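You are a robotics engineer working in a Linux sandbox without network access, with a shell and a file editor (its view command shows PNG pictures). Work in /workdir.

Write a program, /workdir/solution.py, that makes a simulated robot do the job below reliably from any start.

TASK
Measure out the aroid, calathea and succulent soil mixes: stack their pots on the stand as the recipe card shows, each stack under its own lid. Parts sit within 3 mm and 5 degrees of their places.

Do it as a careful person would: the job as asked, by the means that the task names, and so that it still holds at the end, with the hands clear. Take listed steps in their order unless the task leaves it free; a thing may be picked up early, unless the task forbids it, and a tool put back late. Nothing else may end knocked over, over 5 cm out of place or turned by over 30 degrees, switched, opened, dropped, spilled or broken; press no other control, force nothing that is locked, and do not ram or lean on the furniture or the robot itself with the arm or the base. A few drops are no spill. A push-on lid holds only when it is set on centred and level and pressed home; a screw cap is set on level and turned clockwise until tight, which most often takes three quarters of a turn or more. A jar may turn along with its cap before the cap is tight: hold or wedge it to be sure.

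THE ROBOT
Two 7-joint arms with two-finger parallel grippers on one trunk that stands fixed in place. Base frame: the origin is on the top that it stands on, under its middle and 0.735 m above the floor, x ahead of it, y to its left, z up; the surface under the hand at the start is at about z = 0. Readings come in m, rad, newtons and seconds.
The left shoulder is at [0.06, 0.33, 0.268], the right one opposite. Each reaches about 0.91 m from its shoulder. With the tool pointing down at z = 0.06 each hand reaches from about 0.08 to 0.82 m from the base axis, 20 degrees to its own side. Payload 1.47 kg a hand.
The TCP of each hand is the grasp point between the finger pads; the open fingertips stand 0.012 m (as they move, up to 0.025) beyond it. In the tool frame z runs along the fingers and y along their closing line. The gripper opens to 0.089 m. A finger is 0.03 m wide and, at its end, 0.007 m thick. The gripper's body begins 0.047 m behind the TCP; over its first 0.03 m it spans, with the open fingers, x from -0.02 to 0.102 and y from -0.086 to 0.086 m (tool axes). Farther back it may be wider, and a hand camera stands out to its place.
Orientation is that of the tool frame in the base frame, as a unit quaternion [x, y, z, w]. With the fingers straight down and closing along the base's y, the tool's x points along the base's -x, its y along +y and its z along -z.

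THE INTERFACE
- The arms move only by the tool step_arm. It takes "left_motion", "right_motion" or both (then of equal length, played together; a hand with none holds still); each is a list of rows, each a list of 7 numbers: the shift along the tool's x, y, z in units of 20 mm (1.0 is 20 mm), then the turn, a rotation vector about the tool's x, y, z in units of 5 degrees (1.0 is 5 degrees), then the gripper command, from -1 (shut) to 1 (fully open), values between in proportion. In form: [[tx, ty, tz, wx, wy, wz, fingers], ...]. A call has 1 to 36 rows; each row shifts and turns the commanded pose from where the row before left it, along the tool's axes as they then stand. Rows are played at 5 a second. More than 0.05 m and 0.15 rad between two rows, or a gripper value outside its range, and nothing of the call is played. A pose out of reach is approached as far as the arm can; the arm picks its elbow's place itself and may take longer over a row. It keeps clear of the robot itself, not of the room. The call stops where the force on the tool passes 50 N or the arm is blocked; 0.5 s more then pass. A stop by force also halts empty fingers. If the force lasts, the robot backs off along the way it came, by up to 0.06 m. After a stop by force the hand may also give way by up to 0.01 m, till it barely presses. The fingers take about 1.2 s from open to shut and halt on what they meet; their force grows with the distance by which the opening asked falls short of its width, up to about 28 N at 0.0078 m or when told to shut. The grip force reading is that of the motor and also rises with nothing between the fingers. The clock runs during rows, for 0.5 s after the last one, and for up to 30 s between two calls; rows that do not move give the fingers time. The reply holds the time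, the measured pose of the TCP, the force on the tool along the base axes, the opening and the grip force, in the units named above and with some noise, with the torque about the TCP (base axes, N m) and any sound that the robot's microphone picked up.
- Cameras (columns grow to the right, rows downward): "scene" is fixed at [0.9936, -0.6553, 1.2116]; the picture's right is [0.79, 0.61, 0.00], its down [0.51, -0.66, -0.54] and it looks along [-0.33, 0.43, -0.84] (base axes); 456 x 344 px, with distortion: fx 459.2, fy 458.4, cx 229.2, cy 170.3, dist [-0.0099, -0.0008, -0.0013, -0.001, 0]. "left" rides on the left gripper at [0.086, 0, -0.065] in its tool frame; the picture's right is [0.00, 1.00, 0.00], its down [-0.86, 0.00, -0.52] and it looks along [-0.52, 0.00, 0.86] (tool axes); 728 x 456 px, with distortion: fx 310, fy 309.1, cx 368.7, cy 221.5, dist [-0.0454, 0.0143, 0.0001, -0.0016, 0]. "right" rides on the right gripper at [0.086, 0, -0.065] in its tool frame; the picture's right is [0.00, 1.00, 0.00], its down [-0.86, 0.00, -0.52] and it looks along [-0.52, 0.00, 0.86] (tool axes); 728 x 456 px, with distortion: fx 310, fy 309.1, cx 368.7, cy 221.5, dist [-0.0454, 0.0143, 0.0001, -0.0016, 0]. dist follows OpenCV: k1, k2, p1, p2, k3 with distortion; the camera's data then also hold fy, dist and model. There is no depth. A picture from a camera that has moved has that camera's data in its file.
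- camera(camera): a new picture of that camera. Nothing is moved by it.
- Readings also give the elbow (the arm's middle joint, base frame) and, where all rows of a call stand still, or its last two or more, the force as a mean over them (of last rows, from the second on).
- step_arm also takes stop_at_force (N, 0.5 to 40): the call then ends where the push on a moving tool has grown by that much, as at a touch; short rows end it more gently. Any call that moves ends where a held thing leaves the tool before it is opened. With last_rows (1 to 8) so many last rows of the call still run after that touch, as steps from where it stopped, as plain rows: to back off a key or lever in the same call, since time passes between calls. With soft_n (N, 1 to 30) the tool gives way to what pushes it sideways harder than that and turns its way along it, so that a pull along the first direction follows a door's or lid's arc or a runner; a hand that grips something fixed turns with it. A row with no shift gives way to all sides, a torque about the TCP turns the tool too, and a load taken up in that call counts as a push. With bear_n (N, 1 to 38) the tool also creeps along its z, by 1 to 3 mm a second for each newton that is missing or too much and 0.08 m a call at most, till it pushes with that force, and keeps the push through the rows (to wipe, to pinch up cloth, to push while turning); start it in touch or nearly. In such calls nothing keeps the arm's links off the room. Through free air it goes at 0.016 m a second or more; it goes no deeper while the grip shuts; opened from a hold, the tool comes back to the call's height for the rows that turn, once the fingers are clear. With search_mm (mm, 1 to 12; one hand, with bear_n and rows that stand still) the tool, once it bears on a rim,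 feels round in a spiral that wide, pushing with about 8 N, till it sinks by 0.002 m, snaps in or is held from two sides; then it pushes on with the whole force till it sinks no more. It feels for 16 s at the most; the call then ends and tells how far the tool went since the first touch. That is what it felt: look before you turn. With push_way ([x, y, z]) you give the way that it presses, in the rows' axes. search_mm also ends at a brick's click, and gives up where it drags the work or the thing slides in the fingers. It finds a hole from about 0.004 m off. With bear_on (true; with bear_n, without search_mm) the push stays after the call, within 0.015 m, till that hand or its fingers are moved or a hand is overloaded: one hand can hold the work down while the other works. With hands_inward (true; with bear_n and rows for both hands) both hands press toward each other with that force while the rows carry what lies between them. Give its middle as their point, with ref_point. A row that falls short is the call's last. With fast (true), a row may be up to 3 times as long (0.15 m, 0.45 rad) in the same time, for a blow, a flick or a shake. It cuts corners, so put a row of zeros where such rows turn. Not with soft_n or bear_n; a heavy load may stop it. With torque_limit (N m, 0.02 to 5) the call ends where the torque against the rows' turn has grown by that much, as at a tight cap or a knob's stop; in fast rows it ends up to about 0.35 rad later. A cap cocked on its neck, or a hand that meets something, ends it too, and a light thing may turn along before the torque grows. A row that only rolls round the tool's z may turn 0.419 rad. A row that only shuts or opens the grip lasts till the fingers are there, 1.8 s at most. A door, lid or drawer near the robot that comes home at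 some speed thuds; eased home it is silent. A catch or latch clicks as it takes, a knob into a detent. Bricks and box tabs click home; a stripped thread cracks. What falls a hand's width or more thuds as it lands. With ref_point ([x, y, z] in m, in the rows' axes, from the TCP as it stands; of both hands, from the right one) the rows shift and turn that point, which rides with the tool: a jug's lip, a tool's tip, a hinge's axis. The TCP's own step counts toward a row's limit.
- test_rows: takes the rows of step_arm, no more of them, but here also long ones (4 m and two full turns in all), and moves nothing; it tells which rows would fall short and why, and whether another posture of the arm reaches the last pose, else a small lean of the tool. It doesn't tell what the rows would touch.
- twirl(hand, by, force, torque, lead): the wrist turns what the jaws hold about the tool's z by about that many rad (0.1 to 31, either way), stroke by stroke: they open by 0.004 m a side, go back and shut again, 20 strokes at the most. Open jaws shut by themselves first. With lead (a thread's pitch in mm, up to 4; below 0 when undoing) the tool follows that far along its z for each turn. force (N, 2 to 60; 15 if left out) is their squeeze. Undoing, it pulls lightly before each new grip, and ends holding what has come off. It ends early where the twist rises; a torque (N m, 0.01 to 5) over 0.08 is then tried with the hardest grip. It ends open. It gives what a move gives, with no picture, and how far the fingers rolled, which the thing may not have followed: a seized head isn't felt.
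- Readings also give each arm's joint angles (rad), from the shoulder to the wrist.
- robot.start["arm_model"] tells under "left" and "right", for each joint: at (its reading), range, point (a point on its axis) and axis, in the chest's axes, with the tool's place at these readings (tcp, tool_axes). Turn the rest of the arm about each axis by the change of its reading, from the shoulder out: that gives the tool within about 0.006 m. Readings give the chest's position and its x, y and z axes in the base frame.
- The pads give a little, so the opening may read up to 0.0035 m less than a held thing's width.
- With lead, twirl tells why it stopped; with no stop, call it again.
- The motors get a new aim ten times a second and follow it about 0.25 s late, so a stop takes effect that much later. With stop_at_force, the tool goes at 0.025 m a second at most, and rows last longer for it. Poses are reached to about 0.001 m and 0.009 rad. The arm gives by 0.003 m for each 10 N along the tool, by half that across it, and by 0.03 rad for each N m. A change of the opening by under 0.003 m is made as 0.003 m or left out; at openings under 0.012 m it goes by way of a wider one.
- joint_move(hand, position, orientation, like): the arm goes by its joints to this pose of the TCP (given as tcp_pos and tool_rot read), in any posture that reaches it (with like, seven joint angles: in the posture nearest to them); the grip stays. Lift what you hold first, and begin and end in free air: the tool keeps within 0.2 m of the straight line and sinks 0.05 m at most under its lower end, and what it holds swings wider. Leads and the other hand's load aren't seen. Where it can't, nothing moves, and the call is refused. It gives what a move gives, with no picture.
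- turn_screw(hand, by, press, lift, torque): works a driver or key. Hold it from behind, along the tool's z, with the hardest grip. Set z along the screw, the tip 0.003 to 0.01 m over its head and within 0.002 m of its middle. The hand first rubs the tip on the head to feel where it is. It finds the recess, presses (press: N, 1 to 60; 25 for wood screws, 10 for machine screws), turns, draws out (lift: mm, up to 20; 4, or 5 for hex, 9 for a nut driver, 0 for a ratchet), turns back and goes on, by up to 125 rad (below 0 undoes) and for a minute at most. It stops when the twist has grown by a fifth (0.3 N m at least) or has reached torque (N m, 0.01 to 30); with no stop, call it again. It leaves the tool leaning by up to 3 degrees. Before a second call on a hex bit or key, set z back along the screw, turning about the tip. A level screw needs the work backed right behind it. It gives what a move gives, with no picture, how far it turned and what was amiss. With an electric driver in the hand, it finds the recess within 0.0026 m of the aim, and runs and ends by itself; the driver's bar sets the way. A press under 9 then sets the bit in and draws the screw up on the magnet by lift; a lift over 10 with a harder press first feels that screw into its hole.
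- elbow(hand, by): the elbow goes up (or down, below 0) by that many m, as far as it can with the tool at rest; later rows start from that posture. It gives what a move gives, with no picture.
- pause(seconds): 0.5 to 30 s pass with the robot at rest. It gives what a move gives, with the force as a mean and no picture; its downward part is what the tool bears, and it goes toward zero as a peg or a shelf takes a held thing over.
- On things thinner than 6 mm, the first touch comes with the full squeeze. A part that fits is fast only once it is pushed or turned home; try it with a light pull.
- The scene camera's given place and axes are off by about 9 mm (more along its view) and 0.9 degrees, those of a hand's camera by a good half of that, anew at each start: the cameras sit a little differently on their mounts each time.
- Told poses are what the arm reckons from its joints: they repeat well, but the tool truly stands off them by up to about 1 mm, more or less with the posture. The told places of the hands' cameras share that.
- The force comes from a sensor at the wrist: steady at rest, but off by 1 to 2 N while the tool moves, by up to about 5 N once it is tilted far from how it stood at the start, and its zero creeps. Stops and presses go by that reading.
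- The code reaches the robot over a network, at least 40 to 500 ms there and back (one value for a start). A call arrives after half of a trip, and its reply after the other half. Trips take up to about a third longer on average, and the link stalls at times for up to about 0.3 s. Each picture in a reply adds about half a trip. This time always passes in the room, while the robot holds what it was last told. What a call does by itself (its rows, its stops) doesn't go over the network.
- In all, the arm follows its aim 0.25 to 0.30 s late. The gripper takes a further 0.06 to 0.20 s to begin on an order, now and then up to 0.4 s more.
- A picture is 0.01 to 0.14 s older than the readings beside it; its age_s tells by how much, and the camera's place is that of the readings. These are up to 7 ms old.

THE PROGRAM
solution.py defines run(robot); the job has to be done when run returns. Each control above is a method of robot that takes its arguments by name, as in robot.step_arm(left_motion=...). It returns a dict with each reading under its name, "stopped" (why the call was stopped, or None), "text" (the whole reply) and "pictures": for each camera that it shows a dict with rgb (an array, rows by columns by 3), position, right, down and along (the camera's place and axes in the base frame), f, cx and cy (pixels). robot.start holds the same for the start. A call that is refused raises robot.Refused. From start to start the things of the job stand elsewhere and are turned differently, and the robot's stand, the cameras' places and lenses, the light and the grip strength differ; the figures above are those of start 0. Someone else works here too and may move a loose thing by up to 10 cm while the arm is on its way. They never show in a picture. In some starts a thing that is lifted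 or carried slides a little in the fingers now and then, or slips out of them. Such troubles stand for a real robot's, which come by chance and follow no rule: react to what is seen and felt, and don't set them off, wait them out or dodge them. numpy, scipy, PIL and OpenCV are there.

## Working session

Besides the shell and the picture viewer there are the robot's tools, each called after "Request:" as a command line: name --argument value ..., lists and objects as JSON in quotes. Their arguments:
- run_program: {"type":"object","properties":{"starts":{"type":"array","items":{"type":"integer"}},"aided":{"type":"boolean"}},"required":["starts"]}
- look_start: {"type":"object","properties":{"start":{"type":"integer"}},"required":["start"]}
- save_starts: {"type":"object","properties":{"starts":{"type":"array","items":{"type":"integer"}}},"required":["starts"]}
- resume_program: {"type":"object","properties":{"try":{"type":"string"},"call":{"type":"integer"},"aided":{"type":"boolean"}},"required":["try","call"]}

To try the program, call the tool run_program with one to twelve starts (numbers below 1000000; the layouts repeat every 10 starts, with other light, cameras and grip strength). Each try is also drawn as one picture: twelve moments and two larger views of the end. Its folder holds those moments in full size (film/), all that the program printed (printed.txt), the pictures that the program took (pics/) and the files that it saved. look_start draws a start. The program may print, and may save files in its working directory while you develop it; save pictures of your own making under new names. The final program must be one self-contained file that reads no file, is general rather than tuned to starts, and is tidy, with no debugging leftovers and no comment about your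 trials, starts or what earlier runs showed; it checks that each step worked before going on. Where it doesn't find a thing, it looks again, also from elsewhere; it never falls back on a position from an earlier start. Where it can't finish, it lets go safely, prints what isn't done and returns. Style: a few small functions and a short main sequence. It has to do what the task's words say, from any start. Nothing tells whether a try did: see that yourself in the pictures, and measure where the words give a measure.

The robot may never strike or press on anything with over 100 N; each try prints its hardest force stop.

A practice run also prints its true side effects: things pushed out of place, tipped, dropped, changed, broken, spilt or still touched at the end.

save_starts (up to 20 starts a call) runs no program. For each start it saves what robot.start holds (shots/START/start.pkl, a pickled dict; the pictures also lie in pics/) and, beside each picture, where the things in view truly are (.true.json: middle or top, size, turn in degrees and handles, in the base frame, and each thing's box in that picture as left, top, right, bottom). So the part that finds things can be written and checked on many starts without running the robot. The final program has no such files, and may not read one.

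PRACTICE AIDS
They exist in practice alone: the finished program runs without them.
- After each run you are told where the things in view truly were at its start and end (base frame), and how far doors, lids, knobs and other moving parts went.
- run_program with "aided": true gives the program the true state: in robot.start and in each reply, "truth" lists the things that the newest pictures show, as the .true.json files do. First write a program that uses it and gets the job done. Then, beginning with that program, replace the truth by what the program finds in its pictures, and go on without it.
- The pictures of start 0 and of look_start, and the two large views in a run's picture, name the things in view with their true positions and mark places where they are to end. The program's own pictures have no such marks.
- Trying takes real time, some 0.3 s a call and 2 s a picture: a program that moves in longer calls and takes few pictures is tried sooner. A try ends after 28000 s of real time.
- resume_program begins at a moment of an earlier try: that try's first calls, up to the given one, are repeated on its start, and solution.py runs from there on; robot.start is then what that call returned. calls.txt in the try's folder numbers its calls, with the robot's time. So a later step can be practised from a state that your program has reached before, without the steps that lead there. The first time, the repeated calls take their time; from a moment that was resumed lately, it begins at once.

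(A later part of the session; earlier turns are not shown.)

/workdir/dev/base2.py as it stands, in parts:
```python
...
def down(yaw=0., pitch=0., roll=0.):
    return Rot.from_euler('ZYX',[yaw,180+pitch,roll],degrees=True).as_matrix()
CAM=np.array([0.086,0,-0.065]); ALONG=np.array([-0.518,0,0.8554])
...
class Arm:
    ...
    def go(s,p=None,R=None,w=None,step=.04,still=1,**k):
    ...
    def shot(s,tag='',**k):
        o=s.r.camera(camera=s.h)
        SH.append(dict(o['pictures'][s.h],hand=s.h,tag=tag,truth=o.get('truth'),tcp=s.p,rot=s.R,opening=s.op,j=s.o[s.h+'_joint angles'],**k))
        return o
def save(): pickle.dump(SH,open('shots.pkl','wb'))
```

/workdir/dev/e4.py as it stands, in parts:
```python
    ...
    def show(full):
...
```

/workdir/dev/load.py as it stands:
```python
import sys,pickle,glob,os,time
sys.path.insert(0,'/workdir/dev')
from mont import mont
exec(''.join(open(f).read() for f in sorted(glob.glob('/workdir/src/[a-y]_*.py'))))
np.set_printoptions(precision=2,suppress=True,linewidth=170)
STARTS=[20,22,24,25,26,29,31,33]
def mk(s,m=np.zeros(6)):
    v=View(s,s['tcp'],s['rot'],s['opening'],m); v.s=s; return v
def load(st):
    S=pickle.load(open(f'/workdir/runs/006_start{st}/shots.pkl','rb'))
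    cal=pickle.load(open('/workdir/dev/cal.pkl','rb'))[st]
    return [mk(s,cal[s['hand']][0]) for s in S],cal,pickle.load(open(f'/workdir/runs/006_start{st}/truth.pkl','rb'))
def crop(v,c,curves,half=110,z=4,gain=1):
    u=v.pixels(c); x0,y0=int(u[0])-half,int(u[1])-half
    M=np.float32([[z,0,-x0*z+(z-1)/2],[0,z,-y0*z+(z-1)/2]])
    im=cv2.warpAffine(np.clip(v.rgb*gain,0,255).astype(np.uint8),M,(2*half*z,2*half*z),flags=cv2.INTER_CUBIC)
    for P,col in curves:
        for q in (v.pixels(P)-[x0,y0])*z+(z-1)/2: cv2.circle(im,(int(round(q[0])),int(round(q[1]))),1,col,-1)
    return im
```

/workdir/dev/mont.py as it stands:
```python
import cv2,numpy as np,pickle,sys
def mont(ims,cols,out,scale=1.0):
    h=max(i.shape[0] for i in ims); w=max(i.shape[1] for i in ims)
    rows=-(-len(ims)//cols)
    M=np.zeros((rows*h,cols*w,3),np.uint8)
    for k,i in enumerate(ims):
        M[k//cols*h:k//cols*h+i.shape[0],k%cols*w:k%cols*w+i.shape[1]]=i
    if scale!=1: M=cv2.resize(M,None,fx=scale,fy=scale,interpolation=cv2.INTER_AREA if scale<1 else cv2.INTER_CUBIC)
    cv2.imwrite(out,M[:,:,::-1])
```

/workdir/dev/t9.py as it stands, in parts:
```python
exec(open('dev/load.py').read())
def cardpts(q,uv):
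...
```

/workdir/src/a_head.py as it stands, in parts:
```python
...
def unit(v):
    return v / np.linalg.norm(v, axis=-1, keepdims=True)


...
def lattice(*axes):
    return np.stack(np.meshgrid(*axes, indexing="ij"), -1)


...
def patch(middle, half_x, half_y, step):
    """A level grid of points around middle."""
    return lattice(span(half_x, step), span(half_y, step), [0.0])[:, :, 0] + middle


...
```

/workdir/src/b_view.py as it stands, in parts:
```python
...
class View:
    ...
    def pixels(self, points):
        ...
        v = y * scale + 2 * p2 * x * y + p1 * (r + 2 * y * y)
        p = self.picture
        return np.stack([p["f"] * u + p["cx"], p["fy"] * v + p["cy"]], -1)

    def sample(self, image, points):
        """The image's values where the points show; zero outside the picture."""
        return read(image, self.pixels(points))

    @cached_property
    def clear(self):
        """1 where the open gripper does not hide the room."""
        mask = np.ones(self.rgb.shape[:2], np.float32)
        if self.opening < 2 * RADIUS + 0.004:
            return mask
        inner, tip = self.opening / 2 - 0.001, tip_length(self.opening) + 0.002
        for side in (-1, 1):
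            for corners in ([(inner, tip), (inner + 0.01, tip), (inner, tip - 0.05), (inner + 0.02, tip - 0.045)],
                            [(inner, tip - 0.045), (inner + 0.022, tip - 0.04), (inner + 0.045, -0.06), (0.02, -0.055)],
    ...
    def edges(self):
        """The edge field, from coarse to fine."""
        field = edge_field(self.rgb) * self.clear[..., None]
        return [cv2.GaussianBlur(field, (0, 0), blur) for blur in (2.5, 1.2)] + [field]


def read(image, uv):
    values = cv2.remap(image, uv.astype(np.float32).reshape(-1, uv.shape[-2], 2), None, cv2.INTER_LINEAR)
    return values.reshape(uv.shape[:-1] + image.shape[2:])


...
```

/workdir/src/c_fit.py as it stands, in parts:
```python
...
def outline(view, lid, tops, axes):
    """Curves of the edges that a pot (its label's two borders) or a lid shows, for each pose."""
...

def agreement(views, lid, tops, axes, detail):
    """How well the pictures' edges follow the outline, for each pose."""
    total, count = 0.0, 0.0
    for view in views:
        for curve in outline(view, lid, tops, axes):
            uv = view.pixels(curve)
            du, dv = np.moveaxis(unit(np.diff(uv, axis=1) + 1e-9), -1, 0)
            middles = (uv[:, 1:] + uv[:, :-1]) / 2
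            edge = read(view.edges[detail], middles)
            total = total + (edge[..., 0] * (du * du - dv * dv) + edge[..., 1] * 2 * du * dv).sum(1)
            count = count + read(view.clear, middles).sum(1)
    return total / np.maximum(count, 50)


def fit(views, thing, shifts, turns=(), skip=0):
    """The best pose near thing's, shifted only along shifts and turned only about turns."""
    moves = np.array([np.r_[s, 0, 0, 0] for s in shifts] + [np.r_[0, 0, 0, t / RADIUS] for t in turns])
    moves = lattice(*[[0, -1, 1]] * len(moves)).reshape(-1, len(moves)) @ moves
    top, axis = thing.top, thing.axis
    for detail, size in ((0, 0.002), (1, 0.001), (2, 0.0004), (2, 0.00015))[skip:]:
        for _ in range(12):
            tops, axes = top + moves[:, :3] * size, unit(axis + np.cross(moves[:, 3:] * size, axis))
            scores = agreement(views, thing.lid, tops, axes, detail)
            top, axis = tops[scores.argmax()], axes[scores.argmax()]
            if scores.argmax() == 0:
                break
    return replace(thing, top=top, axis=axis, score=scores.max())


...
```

View /workdir/v/a.png

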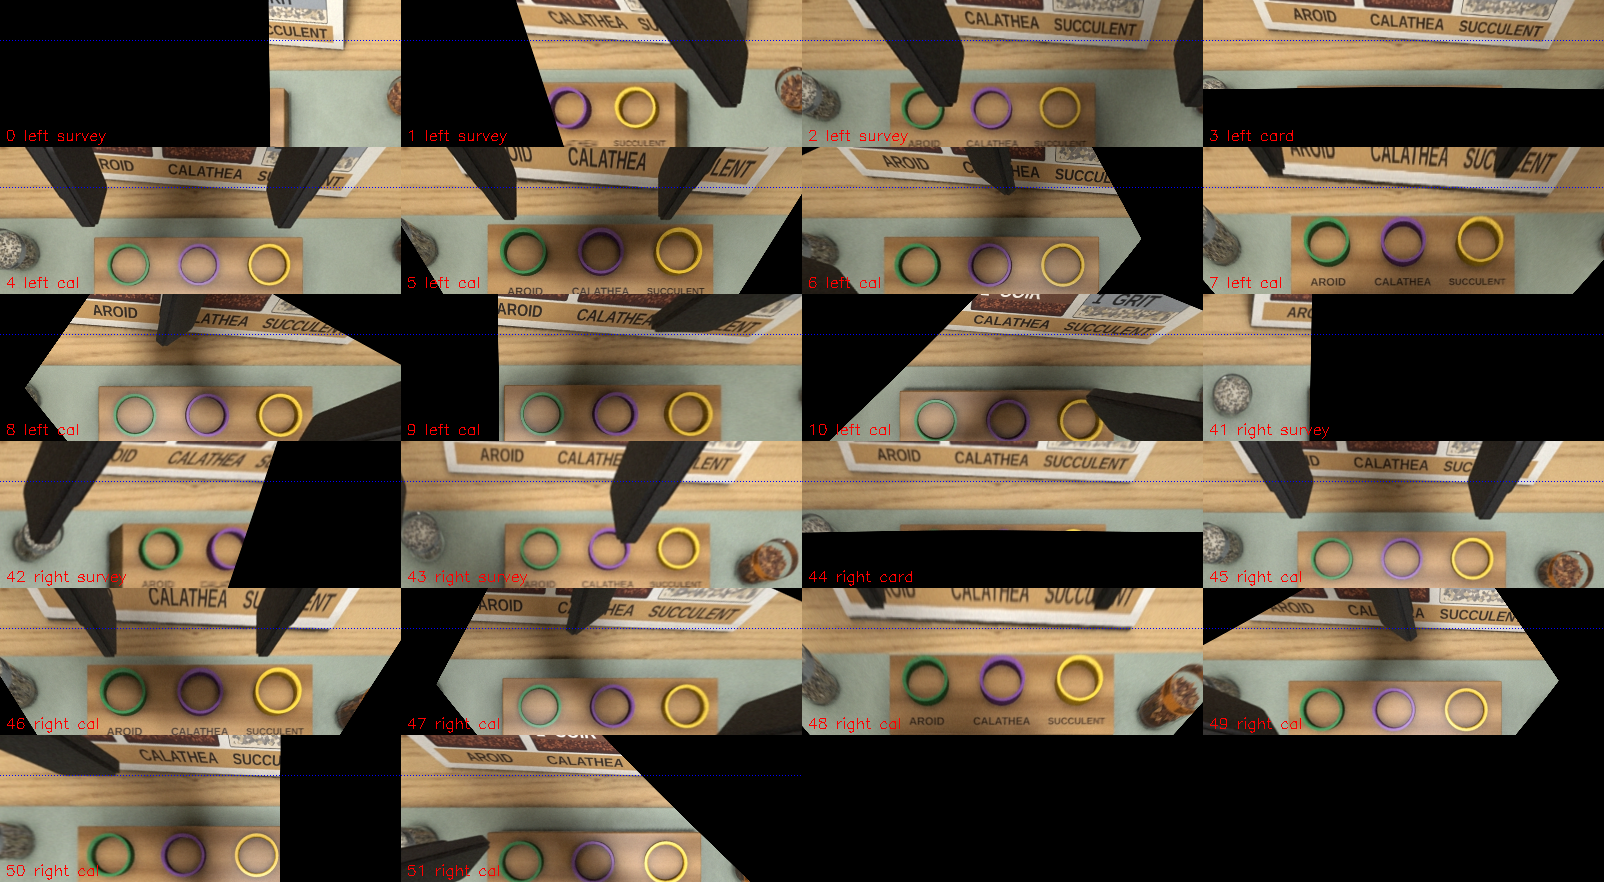

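```bash
cd /workdir; cat > dev/v1.py <<'E'
exec(open('dev/load.py').read())
V,cal,T=load(31)
ims=[]
for i,v in enumerate(V):
    if 10<=i<=41:
        g=patch([.33,.15,0.0],.11,.2,.0015); im=v.sample(v.rgb,g).astype(np.uint8).copy()
        e=Rotation.from_matrix(v.tool).as_euler('ZYX',degrees=True)
        if v.s['tag'] in('closeA',): print(i,v.s['tag'],v.tcp,e,v.s['j'])
        cv2.putText(im,'%d %s'%(i,v.s['tag']),(5,140),0,.5,(255,0,0),1); im[int((.28-.22)/.0015),::3]=(0,0,255); ims.append(im)
mont(ims,6,'v/a.png')
E
python3 dev/v1.py
```

```text
11 closeA [0.34 0.32 0.14] [ -0.11  -0.   179.89] [-0.297, -0.595, 0.344, 2.815, 0.243, 0.908, -0.162]
16 closeA [0.48 0.47 0.14] [-44.56   0.11 179.96] [-0.469, 0.024, 0.155, 2.285, -0.009, 0.834, -1.087]
21 closeA [0.49 0.09 0.14] [   0.34   -0.11 -179.89] [0.084, 0.202, 0.454, 2.086, -0.117, 0.878, 0.611]
26 closeA [0.35 0.45 0.14] [ -79.77   -0.03 -179.68] [-0.267, -0.408, -0.136, 2.709, -0.073, 0.834, -1.737]
31 closeA [0.58 0.21 0.14] [ -0.23   0.34 180.  ] [-0.012, 0.316, 0.257, 1.913, -0.098, 0.929, 0.288]
36 closeA [0.6  0.41 0.14] [-19.81  -0.02 179.89] [-0.332, 0.335, 0.202, 1.88, -0.079, 0.935, -0.44]
```

View /workdir/v/a.png

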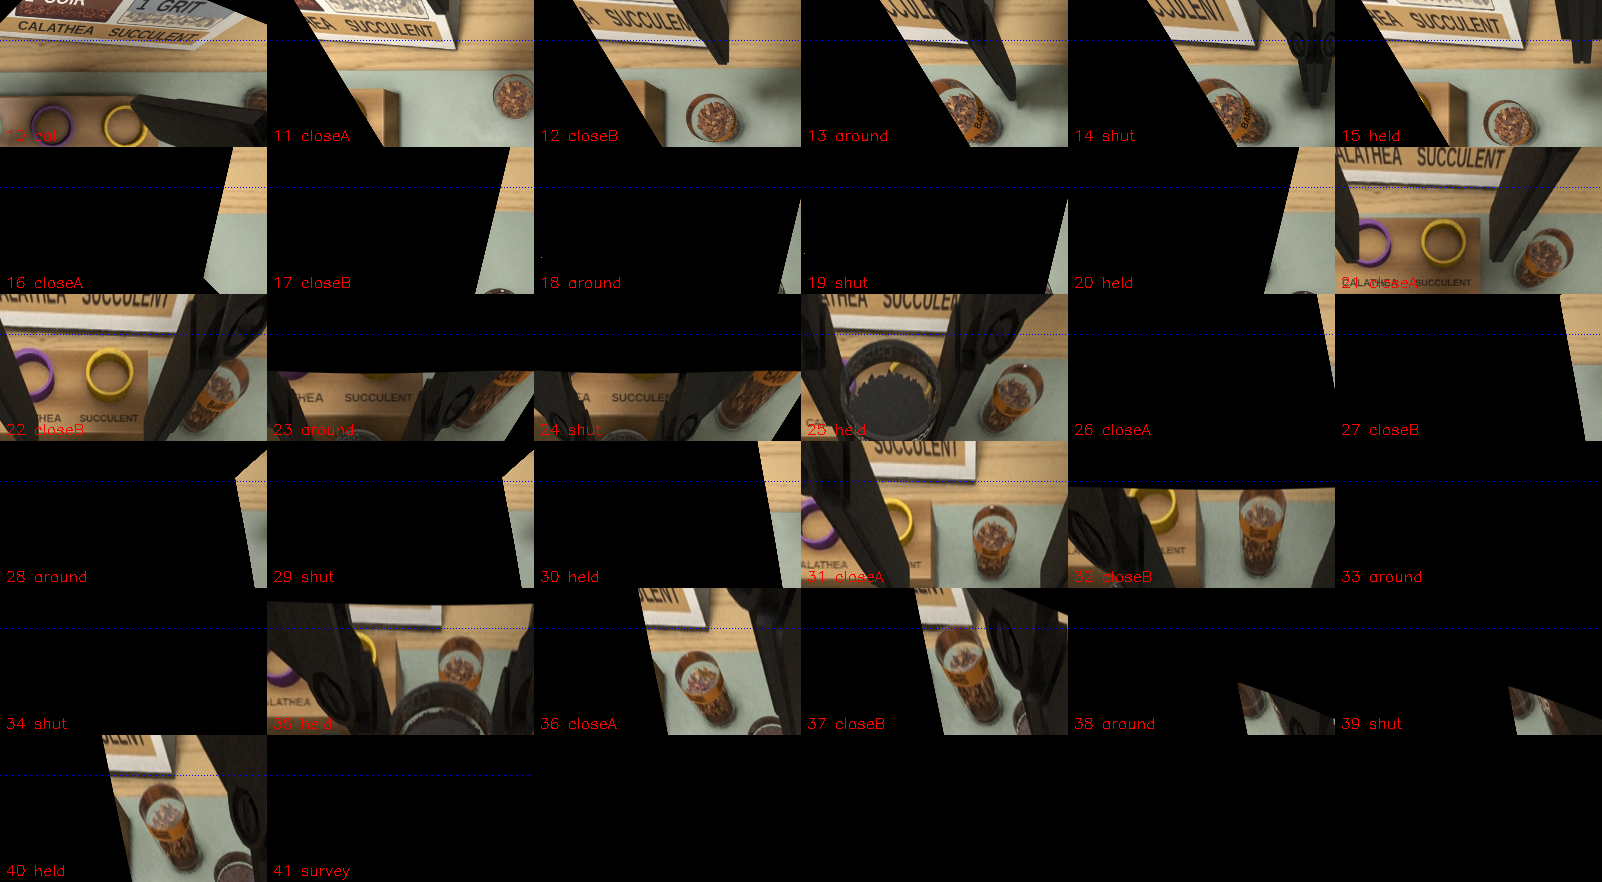

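```bash
cd /workdir; ls runs/006_start31/film; python3 - <<'E'
import cv2,glob,sys
sys.path.insert(0,'dev')
from mont import mont
fs=sorted(glob.glob('runs/006_start31/film/*'))
ims=[cv2.imread(f)[:,:,::-1] for f in fs]
print([i.shape for i in ims])
mont([ims[i] for i in (0,2,3,6)],2,'v/a.png',1.6 if ims[0].shape[1]<600 else 1)
E
```

```text
00_0s.png
01_20s.png
02_36s.png
03_59s.png
04_78s.png
05_99s.png
06_118s.png
07_140s.png
08_170s.png
09_201s.png
10_237s.png
11_269s.png
[(400, 640, 3), (400, 640, 3), (400, 640, 3), (400, 640, 3), (400, 640, 3), (400, 640, 3), (400, 640, 3), (400, 640, 3), (400, 640, 3), (400, 640, 3), (400, 640, 3), (400, 640, 3)]
```

View /workdir/v/a.png

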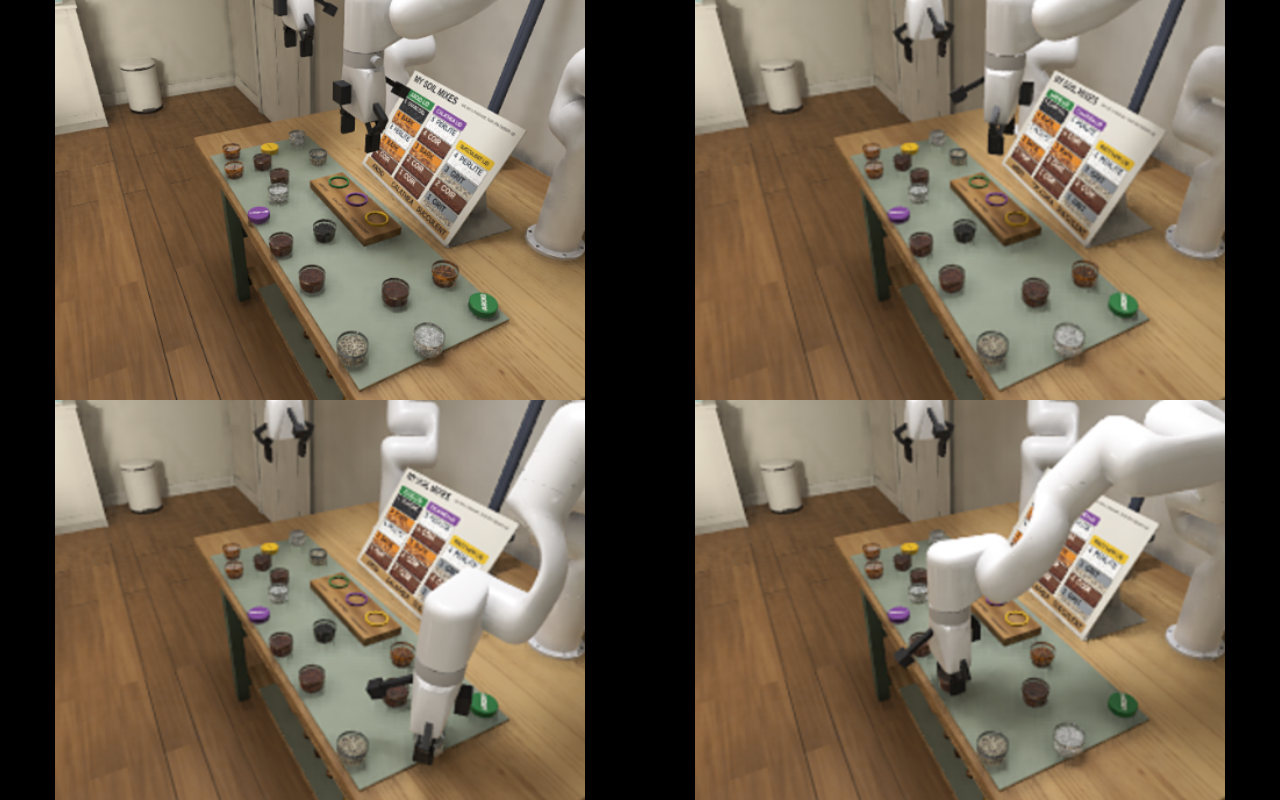

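```bash
cd /workdir; python3 - <<'E'
s=open('src/c_fit.py').read()
a=s.index('def agreement'); b=s.index('def fit(')
s=s[:a]+'''def agreement(views, lid, tops, axes, detail):
    """How well the pictures' edges follow the outline, for each pose."""
    along, shown = sum(view.follows(curve, detail) for view in views for curve in outline(view, lid, tops, axes))
    return along / np.maximum(shown, 100)


'''+s[b:]
open('src/c_fit.py','w').write(s)
s=open('src/b_view.py').read()
s=s.replace('''    @cached_property
    def clear''','''    def follows(self, curves, detail):
        """For each curve: the sum of the edge strength along it, and how many of its pieces show."""
        uv = self.pixels(curves)
        middles, (du, dv) = (uv[:, 1:] + uv[:, :-1]) / 2, np.moveaxis(unit(np.diff(uv, axis=1) + 1e-9), -1, 0)
        edge = read(self.edges[detail], middles)
        return np.array([edge[..., 0] * (du * du - dv * dv) + edge[..., 1] * 2 * du * dv, read(self.clear, middles)]).sum(2)

    @cached_property
    def clear''')
open('src/b_view.py','w').write(s)
E
cat > src/d_card.py <<'E'

# ---------------------------------------------------------------- the recipe card

CARD_HALF_WIDTH, CARD_LENGTH, CARD_LEAN = 0.212, 0.304, np.radians(30)
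CARD_COLUMNS, CARD_ROW = (-0.132, 0.0, 0.132), 0.0393
PRINT = {"coir": (0.53, 0.32, 0.25), "bark": (1.02, 0.6, 0.22), "perlite": (1.03, 1.05, 1.08),
         "grit": (0.6, 0.63, 0.68), "charcoal": (0.2, 0.2, 0.22), "aroid": (0.3, 0.62, 0.36),
         "calathea": (0.6, 0.34, 0.72), "succulent": (1.0, 0.85, 0.25)}         # as parts of the paper's colour


def on_card(poses, across, up):
    """Points of the card's face, for poses (x, y, yaw) of the middle of its lower edge."""
    x, y, yaw = np.moveaxis(poses[..., None], -2, 0)
    back = up * np.sin(CARD_LEAN)
    return np.stack([x - across * np.sin(yaw) - back * np.cos(yaw), y + across * np.cos(yaw) - back * np.sin(yaw),
                     up * np.cos(CARD_LEAN) + 0 * x], -1)


def find_card(view):
    """The pose at which the card's border and its columns' borders fit the picture best."""
    t = np.linspace(0, 1, 13)
    lines = [(CARD_HALF_WIDTH * (2 * t - 1), up) for up in (0.0, 0.011, CARD_LENGTH)]
    lines += [(side * CARD_HALF_WIDTH, CARD_LENGTH * t) for side in (-1, 1)]
    lines += [(column + side * 0.0595, 0.04 + 0.15 * t) for column in CARD_COLUMNS for side in (-1, 1)]
    pose = np.array([0.28, 0.0, 0.0])
    for detail, reach, step in ((0, (0.07, 0.16, 0.27), (0.005, 0.005, 0.03)), (1, (0.005, 0.005, 0.03), (0.001, 0.001, 0.006))):
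        poses = pose + lattice(*map(span, reach, step)).reshape(-1, 3)
        scores = np.concatenate([sum(view.follows(on_card(part, *line), detail)[0] for line in lines)
                                 for part in np.array_split(poses, 4)])
        pose = poses[scores.argmax()]
    return pose


def read_card(view, pose):
    """Each mix's fillings from the bottom up, or None if a column makes no sense."""
    def colour(across, up, half_width):
        spot = patch(np.array([across, up, 0]), half_width, 0.005, 0.001).reshape(-1, 3)
        return np.median(view.sample(view.rgb, on_card(pose, spot[:, 0], spot[:, 1])), 0)

    recipe = {}
    for column in CARD_COLUMNS:
        fills = []
        for up in 0.0365 + CARD_ROW * np.arange(6):
            paper = np.maximum(colour(column - 0.066, up + 0.02, 0.002), colour(column + 0.066, up + 0.02, 0.002))
            lower, upper = colour(column, up + 0.008, 0.055) / paper, colour(column + 0.02, up + 0.028, 0.035) / paper
            misses = {name: np.linalg.norm((lower if name in MIXES else upper) - ink) for name, ink in PRINT.items()}
            name = min(misses, key=misses.get)
            print(name, lower, upper, np.sort(list(misses.values()))[:2])
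            if misses[name] > 0.3:
                return None
            if name in MIXES:
                recipe[name] = fills
                break
            fills.append(name)
    return [recipe[mix] for mix in MIXES] if len(recipe) == len(MIXES) else None

E
cat > dev/t9.py <<'E'
exec(open('dev/load.py').read())
_p=print; L=[]
for st in STARTS:
    V,cal,T=load(st)
    for v in V:
        if v.s['tag']=='card':
            t=time.time(); p=find_card(v)
            print=lambda *a:L.append(a)
            r=read_card(v,p); print=_p
            print(st,p*[1000,1000,57.3],r and [''.join(x[:2] for x in c) for c in r],'%.1f'%(time.time()-t))
for n in PRINT:
    A=np.array([np.r_[l[1],l[2],l[3]] for l in L if l[0]==n])
    if len(A): print(n,len(A),A.mean(0),A.std(0),A[:,-2].max(),A[:,-1].min())
E
python3 dev/t9.py
```

```text
Traceback (most recent call last):
  File "/workdir/dev/t9.py", line 7, in <module>
    t=time.time(); p=find_card(v)
                     ~~~~~~~~~^^^
  File "<string>", line 297, in find_card
  File "<string>", line 297, in <genexpr>
  File "<string>", line 284, in on_card
ValueError: all input arrays must have the same shape
```

```bash
cd /workdir; python3 - <<'E'
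s=open('src/d_card.py').read()
a=s.index('    return np.stack([x - across'); b=s.index('def find_card')
s=s[:a]+'''    return np.stack(np.broadcast_arrays(x - across * np.sin(yaw) - back * np.cos(yaw),
                                        y + across * np.cos(yaw) - back * np.sin(yaw), up * np.cos(CARD_LEAN)), -1)


'''+s[b:]
open('src/d_card.py','w').write(s)
E
python3 dev/t9.py
```

```text
20 [289.    -9.     4.47] None 0.7
20 [287.    -9.     4.47] None 0.6
22 [271.   -7.    5.5] None 0.5
22 [269.    -6.     5.16] None 0.5
24 [299.    60.    -1.38] None 0.5
24 [298.    60.    -1.38] ['cobapebagr', 'cocobacope', 'grcogrpe'] 0.5
25 [285.   -15.     1.03] ['cobapebagr', 'cocobacope', 'grcogrpe'] 0.5
25 [281.   -12.     1.03] None 0.5
26 [281.    21.     3.09] None 0.5
26 [279.    21.     3.09] None 0.5
29 [276.    35.    -4.47] None 0.5
29 [276.    35.    -4.47] None 0.5
31 [279.    25.    -4.47] None 0.5
31 [274.     2.    -2.41] None 0.5
33 [301.    77.    -1.03] ['cobapebagr', 'cocobacope', 'grcogrgr'] 0.5
33 [299.    76.    -1.38] ['cobapebagr', 'cocobacope', 'grcogrpe'] 0.5
coir 49 [0.44 0.27 0.23 0.52 0.36 0.3  0.08 0.36] [0.04 0.01 0.01 0.04 0.02 0.02 0.03 0.03] 0.2316141495903361 0.25649568224456754
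bark 32 [0.8  0.54 0.36 0.92 0.62 0.26 0.11 0.38] [0.04 0.03 0.02 0.04 0.02 0.01 0.03 0.03] 0.20349493509795724 0.31689588325604584
perlite 32 [0.98 1.   1.05 0.89 0.9  0.95 0.25 0.42] [0.18 0.18 0.18 0.05 0.04 0.03 0.07 0.11] 0.35196706666391786 0.11427971810479041
grit 29 [0.67 0.65 0.61 0.63 0.64 0.67 0.15 0.4 ] [0.25 0.24 0.24 0.1  0.1  0.1  0.1  0.06] 0.35354904238734175 0.28898361769073266
aroid 6 [0.33 0.6  0.4  0.99 0.99 0.99 0.06 0.11] [0.02 0.01 0.01 0.01 0.01 0.01 0.02 0.02] 0.09198640783166159 0.08096143151774954
calathea 6 [0.58 0.4  0.72 0.99 0.99 0.99 0.07 0.12] [0.02 0.02 0.01 0.01 0.01 0.01 0.01 0.02] 0.09599345183793377 0.0973838859145882
succulent 6 [0.93 0.79 0.26 0.95 0.94 0.94 0.11 0.18] [0.07 0.06 0.02 0.06 0.06 0.06 0.08 0.07] 0.2716293955060304 0.12085879549521793
```

```bash
cd /workdir; python3 - <<'E'
s=open('src/d_card.py').read()
a=s.index('def read_card')
s=s[:a]+'''def read_card(view, pose):
    """Each mix's fillings from the bottom up, or None if a column makes no sense."""
    def colours(across, up, half_width, half_height):
        spot = patch(np.array([across, up, 0]), half_width, half_height, 0.001).reshape(-1, 3)
        return view.sample(view.rgb, on_card(pose, spot[:, 0], spot[:, 1]))

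    def ink(names, across, up, half_width):
        paper = np.percentile(colours(np.copysign(0.066, across), up, 0.003, 0.02), 75, 0)
        shade = np.median(colours(across, up, half_width, 0.005), 0) / paper
        miss, name = min((np.linalg.norm(shade - PRINT[name]), name) for name in names)
        print(name, shade, miss)
        return name if miss < 0.22 else None

    recipe = {}
    for column in CARD_COLUMNS:
        fills = []
        for up in 0.0365 + CARD_ROW * np.arange(6):
            mix = ink(MIXES, column, up + 0.009, 0.055)
            if mix:
                recipe[mix] = fills
                break
            fills.append(ink(FILLS, column + 0.052, up + 0.027, 0.003))
    return [recipe[mix] for mix in MIXES] if len(recipe) == 3 and all(map(all, recipe.values())) else None

'''
open('src/d_card.py','w').write(s)
s=open('dev/t9.py').read()
a=s.index('for n in PRINT')
s=s[:a]+'''for n in PRINT:
    A=np.array([np.r_[l[1],l[2]] for l in L if l[0]==n and (n in FILLS or l[2]<.22)])
    print(n,len(A),A.mean(0),A.std(0),A[:,-1].max(),min([l[2] for l in L if l[0]==n and l[2]>.22]+[9]))
'''
s=s.replace("x[:2] for","str(x)[:2] for")
open('dev/t9.py','w').write(s)
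E
python3 dev/t9.py
```

```text
20 [289.    -9.     4.47] ['cobapebach', 'cocobacope', 'grcogrpe'] 0.7
20 [287.    -9.     4.47] ['cobapebach', 'cocobacope', 'grcogrpe'] 0.5
22 [271.   -7.    5.5] ['cobapebach', 'cocobacope', 'grcogrpe'] 0.5
22 [269.    -6.     5.16] ['cobapebach', 'cocobacope', 'grcogrpe'] 0.5
24 [299.    60.    -1.38] None 0.5
24 [298.    60.    -1.38] ['cobapebach', 'cocobacope', 'grcogrpe'] 0.5
25 [285.   -15.     1.03] ['cobapebach', 'cocobacope', 'grcogrpe'] 0.5
25 [281.   -12.     1.03] ['cobapebach', 'cocobacope', 'grcogrpe'] 0.5
26 [281.    21.     3.09] None 0.5
26 [279.    21.     3.09] None 0.5
29 [276.    35.    -4.47] None 0.5
29 [276.    35.    -4.47] ['cobapebach', 'cocobacope', 'grcogrpe'] 0.6
31 [279.    25.    -4.47] None 0.6
31 [274.     2.    -2.41] ['cobapebach', 'cocobacope', 'grcogrpe'] 0.6
33 [301.    77.    -1.03] None 0.5
33 [299.    76.    -1.38] ['cobapebach', 'cocobacope', 'grcogrpe'] 0.5
coir 80 [0.52 0.35 0.29 0.07] [0.04 0.02 0.02 0.02] 0.13556285006251592 9
bark 48 [1.   0.65 0.26 0.07] [0.01 0.01 0.01 0.01] 0.09417350218875473 9
perlite 51 [1.03 1.05 1.08 0.09] [0.06 0.06 0.07 0.07] 0.32127443435607983 0.22188386942323066
grit 41 [0.65 0.67 0.7  0.12] [0.09 0.07 0.06 0.08] 0.3292099448336177 0.25561578796779977
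charcoal 16 [0.25 0.25 0.26 0.08] [0.02 0.01 0.01 0.02] 0.11791756657096544 9
aroid 14 [0.39 0.62 0.45 0.13] [0.04 0.03 0.04 0.06] 0.2171792930608508 0.2503952859580798
calathea 14 [0.64 0.48 0.76 0.15] [0.03 0.03 0.02 0.04] 0.21228679378531143 0.24372876633406154
succulent 12 [0.9  0.78 0.27 0.12] [0.04 0.04 0.02 0.05] 0.2034080293054345 0.2692408096841859
```

```bash
cd /workdir; python3 - <<'E'
s=open('src/d_card.py').read()
a=s.index('    def ink(names')
s=s[:a]+'''    def ink(across, up):
        """The print colour that covers most of a strip."""
        paper = np.percentile(colours(np.copysign(0.066, across), up, 0.003, 0.02), 75, 0)
        shades = colours(across, up, 0.056, 0.008) / paper
        shares = {name: np.mean(np.linalg.norm(shades - PRINT[name], axis=1) < 0.16) for name in PRINT}
        print(max(shares, key=shares.get), sorted(shares.values())[-2:], up)
        return max(shares, key=shares.get) if max(shares.values()) > 0.2 else None

    recipe = {}
    for column in CARD_COLUMNS:
        fills = []
        for up in 0.0365 + CARD_ROW * np.arange(6):
            lid = ink(column, up + 0.011)
            if lid in MIXES and set(fills) <= set(FILLS):
                recipe[lid] = fills
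                break
            fills.append(ink(column, up + 0.027))
    return [recipe[mix] for mix in MIXES] if len(recipe) == len(MIXES) else None

'''
a=s.index('PRINT = '); b=s.index('def on_card')
s=s[:a]+'''PRINT = {"coir": (0.52, 0.33, 0.27), "bark": (1.0, 0.63, 0.25), "perlite": (1.03, 1.05, 1.08),
         "grit": (0.63, 0.66, 0.7), "charcoal": (0.23, 0.23, 0.24), "aroid": (0.33, 0.6, 0.4),
         "calathea": (0.59, 0.39, 0.73), "succulent": (0.98, 0.85, 0.27)}       # as parts of the paper's colour


'''+s[b:]
open('src/d_card.py','w').write(s)
s=open('dev/t9.py').read()
a=s.index('for n in PRINT')
s=s[:a]+'''for n in PRINT:
    A=np.array([l[1] for l in L if l[0]==n and (n in MIXES or (l[2]-.0365)%CARD_ROW>.02)])
    print(n,len(A),A.mean(0),A[:,1].min(),(A[:,1]-A[:,0]).min())
'''
open('dev/t9.py','w').write(s)
E
python3 dev/t9.py
```

```text
20 [289.    -9.     4.47] ['cobapebach', 'cocobacope', 'grcogrpe'] 0.7
20 [287.    -9.     4.47] ['cobapebach', 'cocobacope', 'grcogrpe'] 0.5
22 [271.   -7.    5.5] ['cobapebach', 'cocobacope', 'grcogrpe'] 0.5
22 [269.    -6.     5.16] ['cobapebach', 'cocobacope', 'grcogrpe'] 0.6
24 [299.    60.    -1.38] ['cobapebach', 'cocobacope', 'grcogrpe'] 0.5
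24 [298.    60.    -1.38] ['cobapebach', 'cocobacope', 'grcogrpe'] 0.5
25 [285.   -15.     1.03] ['cobapebach', 'cocobacope', 'grcogrpe'] 0.6
25 [281.   -12.     1.03] ['cobapebach', 'cocobacope', 'grcogrpe'] 0.5
26 [281.    21.     3.09] ['cobapebach', 'cocobacope', 'grcogrpe'] 0.6
26 [279.    21.     3.09] ['cobapebach', 'cocobacope', 'grcogrpe'] 0.6
29 [276.    35.    -4.47] ['cobapebach', 'cocobacope', 'grcogrpe'] 0.6
29 [276.    35.    -4.47] ['cobapebach', 'cocobacope', 'grcogrpe'] 0.6
31 [279.    25.    -4.47] ['cobapebach', 'cocobacope', 'grcogrpe'] 0.6
31 [274.     2.    -2.41] ['cobapebach', 'cocobacope', 'grcogrpe'] 0.6
33 [301.    77.    -1.03] ['cobapebach', 'cocobacope', 'grcogrpe'] 0.5
33 [299.    76.    -1.38] ['cobapebach', 'cocobacope', 'grcogrpe'] 0.5
coir 80 [0.09 0.61] 0.5117126496616345 0.39146277980218636
bark 48 [0.1  0.54] 0.3071317022384175 0.14731910463300363
perlite 48 [0.12 0.49] 0.23997917751171266 0.0614263404476835
grit 32 [0.09 0.69] 0.3846954711087975 0.264966163456533
charcoal 16 [0.11 0.54] 0.4622592399791775 0.29828214471629355
aroid 16 [0.09 0.55] 0.4299843831337845 0.2961998958875586
calathea 16 [0.06 0.61] 0.5252472670484123 0.48568453930244665
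succulent 16 [0.01 0.53] 0.22384174908901613 0.18688183237896927
```

```bash
cd /workdir; python3 - <<'E'
s=open('src/d_card.py').read()
s=s.replace('''        paper = np.percentile(colours(np.copysign(0.066, across), up, 0.003, 0.02), 75, 0)
''','''        paper = np.mean([np.percentile(colours(across + side, up, 0.003, 0.008), 75, 0) for side in (-0.067, 0.067)], 0)
''').replace("axis=1) < 0.16)","axis=1) < 0.19)")
open('src/d_card.py','w').write(s)
E
python3 dev/t9.py | tail -9
```

```text
33 [299.    76.    -1.38] ['cobapebach', 'cocobacope', 'grcogrpe'] 0.5
coir 80 [0.12 0.62] 0.5335762623633524 0.4284226965122332
bark 48 [0.18 0.62] 0.5398230088495575 0.1218115564809995
perlite 48 [0.14 0.54] 0.3269130661114003 0.20874544508068713
grit 32 [0.09 0.75] 0.6324830817282665 0.5403435710567412
charcoal 16 [0.13 0.54] 0.4565330557001562 0.2654867256637168
aroid 16 [0.12 0.58] 0.4971369078604893 0.36751691827173344
calathea 16 [0.11 0.63] 0.5533576262363352 0.4513274336283186
succulent 16 [0.13 0.64] 0.4471629359708485 0.19937532535137947
```

```bash
cd /workdir; cat > dev/t10.py <<'E'
exec(open('dev/load.py').read())
for st in STARTS:
    V,cal,T=load(st)
    p=find_card([v for v in V if v.s['tag']=='card'][0])
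    c=on_card(p,np.array([.212,-.212]),.304)-[[.06,.33,0],[.06,-.33,0]]
    for k,h in enumerate(('left','right')):
        J=np.array([v.s['j'] for v in V if v.s['hand']==h])
        print(st,h,'corner r %.3f az %.0f'%(np.hypot(*c[k,:2]),np.degrees(np.arctan2(c[k,1],c[k,0]))),'link1 az',np.degrees([-J[:,0].max(),-J[:,0].min()]).round(),'j2',np.degrees([J[:,1].min(),J[:,1].max()]).round())
V,cal,T=load(31)
ims=[]
for i in (3,11,15,21,25,31,44):
    v=V[i]; g=lattice(np.arange(.12,-.03,-.001),np.arange(-.25,.25,.001))
    im=v.sample(v.rgb,on_card(np.array([.279,.025,-.078]),g[...,1].ravel(),g[...,0].ravel()).reshape(g.shape[:2]+(3,))).astype(np.uint8).copy()
    im[120,::3]=(255,0,0); im[::3,462]=(255,0,0); cv2.putText(im,str(i),(5,140),0,.6,(255,0,0),2); ims.append(im)
mont(ims,2,'v/a.png')
E
python3 dev/t10.py
```

```text
20 left corner r 0.152 az -66 link1 az [-28.  10.] j2 [-48.  39.]
20 right corner r 0.136 az 46 link1 az [-58.  -4.] j2 [-20.  31.]
22 left corner r 0.146 az -74 link1 az [-28.  11.] j2 [-43.  49.]
22 right corner r 0.126 az 51 link1 az [-59. -13.] j2 [-21.  25.]
24 left corner r 0.107 az -31 link1 az [-32.   4.] j2 [-52.  46.]
24 right corner r 0.199 az 66 link1 az [-24.   6.] j2 [-46.  46.]
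25 left corner r 0.152 az -63 link1 az [-21.  23.] j2 [-45.  40.]
25 right corner r 0.126 az 53 link1 az [-60. -21.] j2 [-49.  38.]
26 left corner r 0.120 az -61 link1 az [-37.   6.] j2 [-38.  37.]
26 right corner r 0.154 az 58 link1 az [-39. -15.] j2 [-33.  36.]
29 left corner r 0.108 az -42 link1 az [-23.  17.] j2 [-35.  38.]
29 right corner r 0.172 az 74 link1 az [-61.  -4.] j2 [-22.  45.]
31 left corner r 0.117 az -44 link1 az [-12.  27.] j2 [-34.  34.]
31 right corner r 0.164 az 72 link1 az [-72. -15.] j2 [-32.  45.]
33 left corner r 0.100 az -22 link1 az [-23.  19.] j2 [-39.  41.]
33 right corner r 0.215 az 67 link1 az [-39.   8.] j2 [-18.  35.]
```

View /workdir/v/a.png

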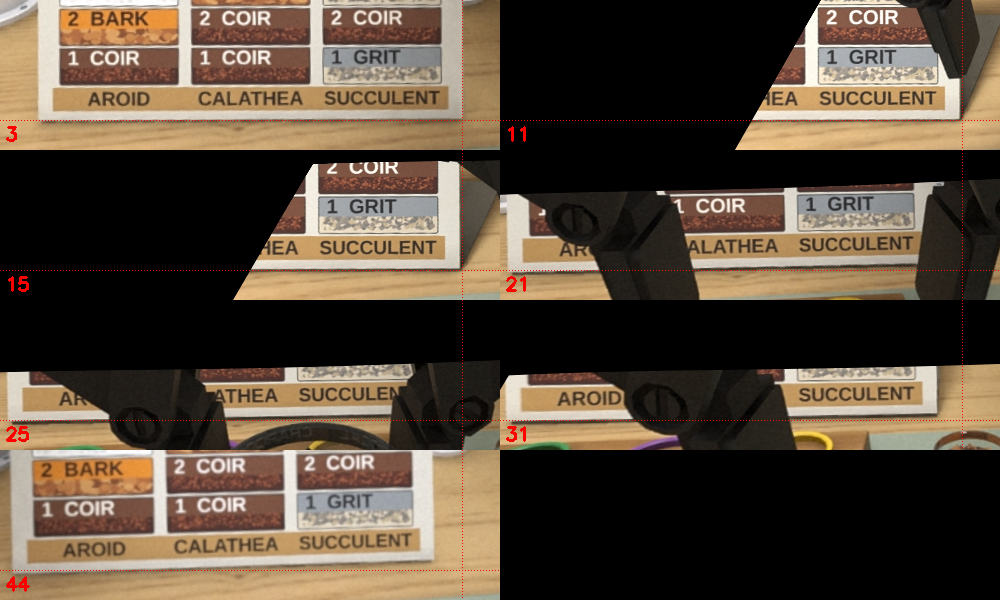

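```bash
cd /workdir; cat > dev/e6.py <<'E'
def run(robot):
    L,R=Arm(robot,'left'),Arm(robot,'right')
    for a,b in ((L,R),(R,L)):
        a.go([.42,a.sg*.36,.3],down(a.sg*120))
        T=down(180,-32); b.go([.42,b.sg*.3,.3],down(b.sg*180)); b.go(np.array([.52,a.sg*.02,.336])-T@CAM,T); b.shot('card',other=a.o[a.h+'_joint angles'])
        for x,y,z,yaw in [(.377,.321,.12,180),(.5,.47,.14,135),(.5,.47,.1,135),(.45,.53,.1,135),(.35,.53,.1,100),(.25,.53,.1,100),(.5,.4,.12,135)]:
            o=a.go([x,a.sg*y,z],down(a.sg*yaw)); b.shot('card',other=a.o[a.h+'_joint angles'],stop=o,elbow=a.o[a.h+'_elbow'])
        b.go([.42,b.sg*.36,.3],down(b.sg*120))
    save()
E
cat dev/base2.py dev/e6.py > solution.py
```

```text
(no output)
```

Request:
run_program --starts '[21,31,25]' --aided true

```text
start 21: the program ran to its end; ended at 56 s after 38 calls; force stops 0; side effects: none; picture: runs/007_start21/film.png
truly, at the start (base frame, m): coco coir pot middle [0.527, -0.18, 0.027], turned -11.0 degrees; orchid bark pot middle [0.377, 0.321, 0.027], turned 36.0 degrees; perlite pot middle [0.508, 0.438, 0.027], turned -36.0 degrees; orchid bark pot middle [0.623, -0.275, 0.027], turned 24.0 degrees; charcoal pot middle [0.527, 0.086, 0.027], turned -12.0 degrees; aroid lid middle [0.36, 0.414, 0.019], turned -129.0 degrees; coco coir pot middle [0.537, -0.282, 0.027], turned 9.0 degrees; coco coir pot middle [0.62, 0.213, 0.027], turned 167.0 degrees; orchid bark pot middle [0.596, -0.384, 0.027], turned 91.0 degrees; coco coir pot middle [0.495, 0.319, 0.027], turned 90.0 degrees; perlite pot middle [0.56, -0.107, 0.027], turned 89.0 degrees; calathea lid middle [0.634, -0.052, 0.019], turned -18.0 degrees; grit pot middle [0.633, 0.395, 0.027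], turned 35.0 degrees; coco coir pot middle [0.633, 0.086, 0.027], turned -2.0 degrees; grit pot middle [0.382, -0.238, 0.027], turned -14.0 degrees; perlite pot middle [0.384, -0.381, 0.027], turned -139.0 degrees
truly, at the end (base frame, m): coco coir pot middle [0.527, -0.18, 0.027], turned -11.0 degrees; orchid bark pot middle [0.377, 0.321, 0.027], turned 36.0 degrees; perlite pot middle [0.508, 0.438, 0.027], turned -36.0 degrees; orchid bark pot middle [0.623, -0.275, 0.027], turned 24.0 degrees; charcoal pot middle [0.527, 0.086, 0.027], turned -12.0 degrees; aroid lid middle [0.36, 0.414, 0.019], turned -129.0 degrees; coco coir pot middle [0.537, -0.282, 0.027], turned 9.0 degrees; coco coir pot middle [0.62, 0.213, 0.027], turned 167.0 degrees; orchid bark pot middle [0.596, -0.384, 0.027], turned 91.0 degrees; coco coir pot middle [0.495, 0.319, 0.027], turned 90.0 degrees; perlite pot middle [0.56, -0.107, 0.027], turned 89.0 degrees; calathea lid middle [0.634, -0.052, 0.019], turned -18.0 degrees; grit pot middle [0.633, 0.395, 0.027], turned 35.0 degrees; coco coir pot middle [0.633, 0.086, 0.027], turned -2.0 degrees; grit pot middle [0.382, -0.238, 0.027], turned -14.0 degrees; perlite pot middle [0.384, -0.381, 0.027], turned -139.0 degrees

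start 31: the program ran to its end; ended at 53 s after 38 calls; force stops 0; side effects: none; picture: runs/007_start31/film.png
truly, at the start (base frame, m): coco coir pot middle [0.527, -0.18, 0.027], turned -11.0 degrees; orchid bark pot middle [0.377, 0.321, 0.027], turned 36.0 degrees; perlite pot middle [0.508, 0.438, 0.027], turned -36.0 degrees; orchid bark pot middle [0.623, -0.275, 0.027], turned 24.0 degrees; charcoal pot middle [0.527, 0.086, 0.027], turned -12.0 degrees; aroid lid middle [0.36, 0.414, 0.019], turned -129.0 degrees; coco coir pot middle [0.537, -0.282, 0.027], turned 9.0 degrees; coco coir pot middle [0.62, 0.213, 0.027], turned 167.0 degrees; orchid bark pot middle [0.596, -0.384, 0.027], turned 91.0 degrees; coco coir pot middle [0.495, 0.319, 0.027], turned 90.0 degrees; perlite pot middle [0.56, -0.107, 0.027], turned 89.0 degrees; calathea lid middle [0.634, -0.052, 0.019], turned -18.0 degrees; grit pot middle [0.633, 0.395, 0.027], turned 35.0 degrees; coco coir pot middle [0.633, 0.086, 0.027], turned -2.0 degrees; grit pot middle [0.382, -0.238, 0.027], turned -14.0 degrees; perlite pot middle [0.384, -0.381, 0.027], turned -139.0 degrees
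truly, at the end (base frame, m): coco coir pot middle [0.527, -0.18, 0.027], turned -11.0 degrees; orchid bark pot middle [0.377, 0.321, 0.027], turned 36.0 degrees; perlite pot middle [0.508, 0.438, 0.027], turned -36.0 degrees; orchid bark pot middle [0.623, -0.275, 0.027], turned 24.0 degrees; charcoal pot middle [0.527, 0.086, 0.027], turned -12.0 degrees; aroid lid middle [0.36, 0.414, 0.019], turned -129.0 degrees; coco coir pot middle [0.537, -0.282, 0.027], turned 9.0 degrees; coco coir pot middle [0.62, 0.213, 0.027], turned 167.0 degrees; orchid bark pot middle [0.596, -0.384, 0.027], turned 91.0 degrees; coco coir pot middle [0.495, 0.319, 0.027], turned 90.0 degrees; perlite pot middle [0.56, -0.107, 0.027], turned 89.0 degrees; calathea lid middle [0.634, -0.052, 0.019], turned -18.0 degrees; grit pot middle [0.633, 0.395, 0.027], turned 35.0 degrees; coco coir pot middle [0.633, 0.086, 0.027], turned -2.0 degrees; grit pot middle [0.382, -0.238, 0.027], turned -14.0 degrees; perlite pot middle [0.384, -0.381, 0.027], turned -139.0 degrees

start 25: the program ran to its end; ended at 52 s after 38 calls; force stops 0; side effects: none; picture: runs/007_start25/film.png
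truly, at the start (base frame, m): coco coir pot middle [0.435, -0.291, 0.027], turned -151.0 degrees; orchid bark pot middle [0.611, 0.083, 0.027], turned -167.0 degrees; perlite pot middle [0.555, 0.305, 0.027], turned 80.0 degrees; orchid bark pot middle [0.617, -0.248, 0.027], turned -12.0 degrees; charcoal pot middle [0.513, 0.092, 0.027], turned -141.0 degrees; aroid lid middle [0.45, 0.442, 0.019], turned -137.0 degrees; coco coir pot middle [0.339, -0.368, 0.027], turned 88.0 degrees; coco coir pot middle [0.338, 0.307, 0.027], turned 140.0 degrees; orchid bark pot middle [0.569, -0.368, 0.027], turned -129.0 degrees; coco coir pot middle [0.389, 0.22, 0.027], turned -109.0 degrees; perlite pot middle [0.483, -0.19, 0.027], turned -72.0 degrees; calathea lid middle [0.555, -0.004, 0.019], turned -168.0 degrees; grit pot middle [0.593, 0.392, 0.027], turned -78.0 degrees; coco coir pot middle [0.449, 0.341, 0.027], turned -50.0 degrees; grit pot middle [0.576, -0.129, 0.027], turned -64.0 degrees; perlite pot middle [0.318, -0.281, 0.024], turned -30.0 degrees
truly, at the end (base frame, m): coco coir pot middle [0.435, -0.291, 0.027], turned -151.0 degrees; orchid bark pot middle [0.611, 0.083, 0.027], turned -167.0 degrees; perlite pot middle [0.555, 0.305, 0.027], turned 80.0 degrees; orchid bark pot middle [0.617, -0.248, 0.027], turned -12.0 degrees; charcoal pot middle [0.513, 0.092, 0.027], turned -141.0 degrees; aroid lid middle [0.45, 0.442, 0.019], turned -137.0 degrees; coco coir pot middle [0.339, -0.368, 0.027], turned 88.0 degrees; coco coir pot middle [0.338, 0.307, 0.027], turned 140.0 degrees; orchid bark pot middle [0.569, -0.368, 0.027], turned -129.0 degrees; coco coir pot middle [0.389, 0.22, 0.027], turned -109.0 degrees; perlite pot middle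 [0.483, -0.19, 0.027], turned -72.0 degrees; calathea lid middle [0.555, -0.004, 0.019], turned -168.0 degrees; grit pot middle [0.593, 0.392, 0.027], turned -78.0 degrees; coco coir pot middle [0.449, 0.341, 0.027], turned -50.0 degrees; grit pot middle [0.576, -0.129, 0.027], turned -64.0 degrees; perlite pot middle [0.318, -0.281, 0.024], turned -30.0 degrees
```

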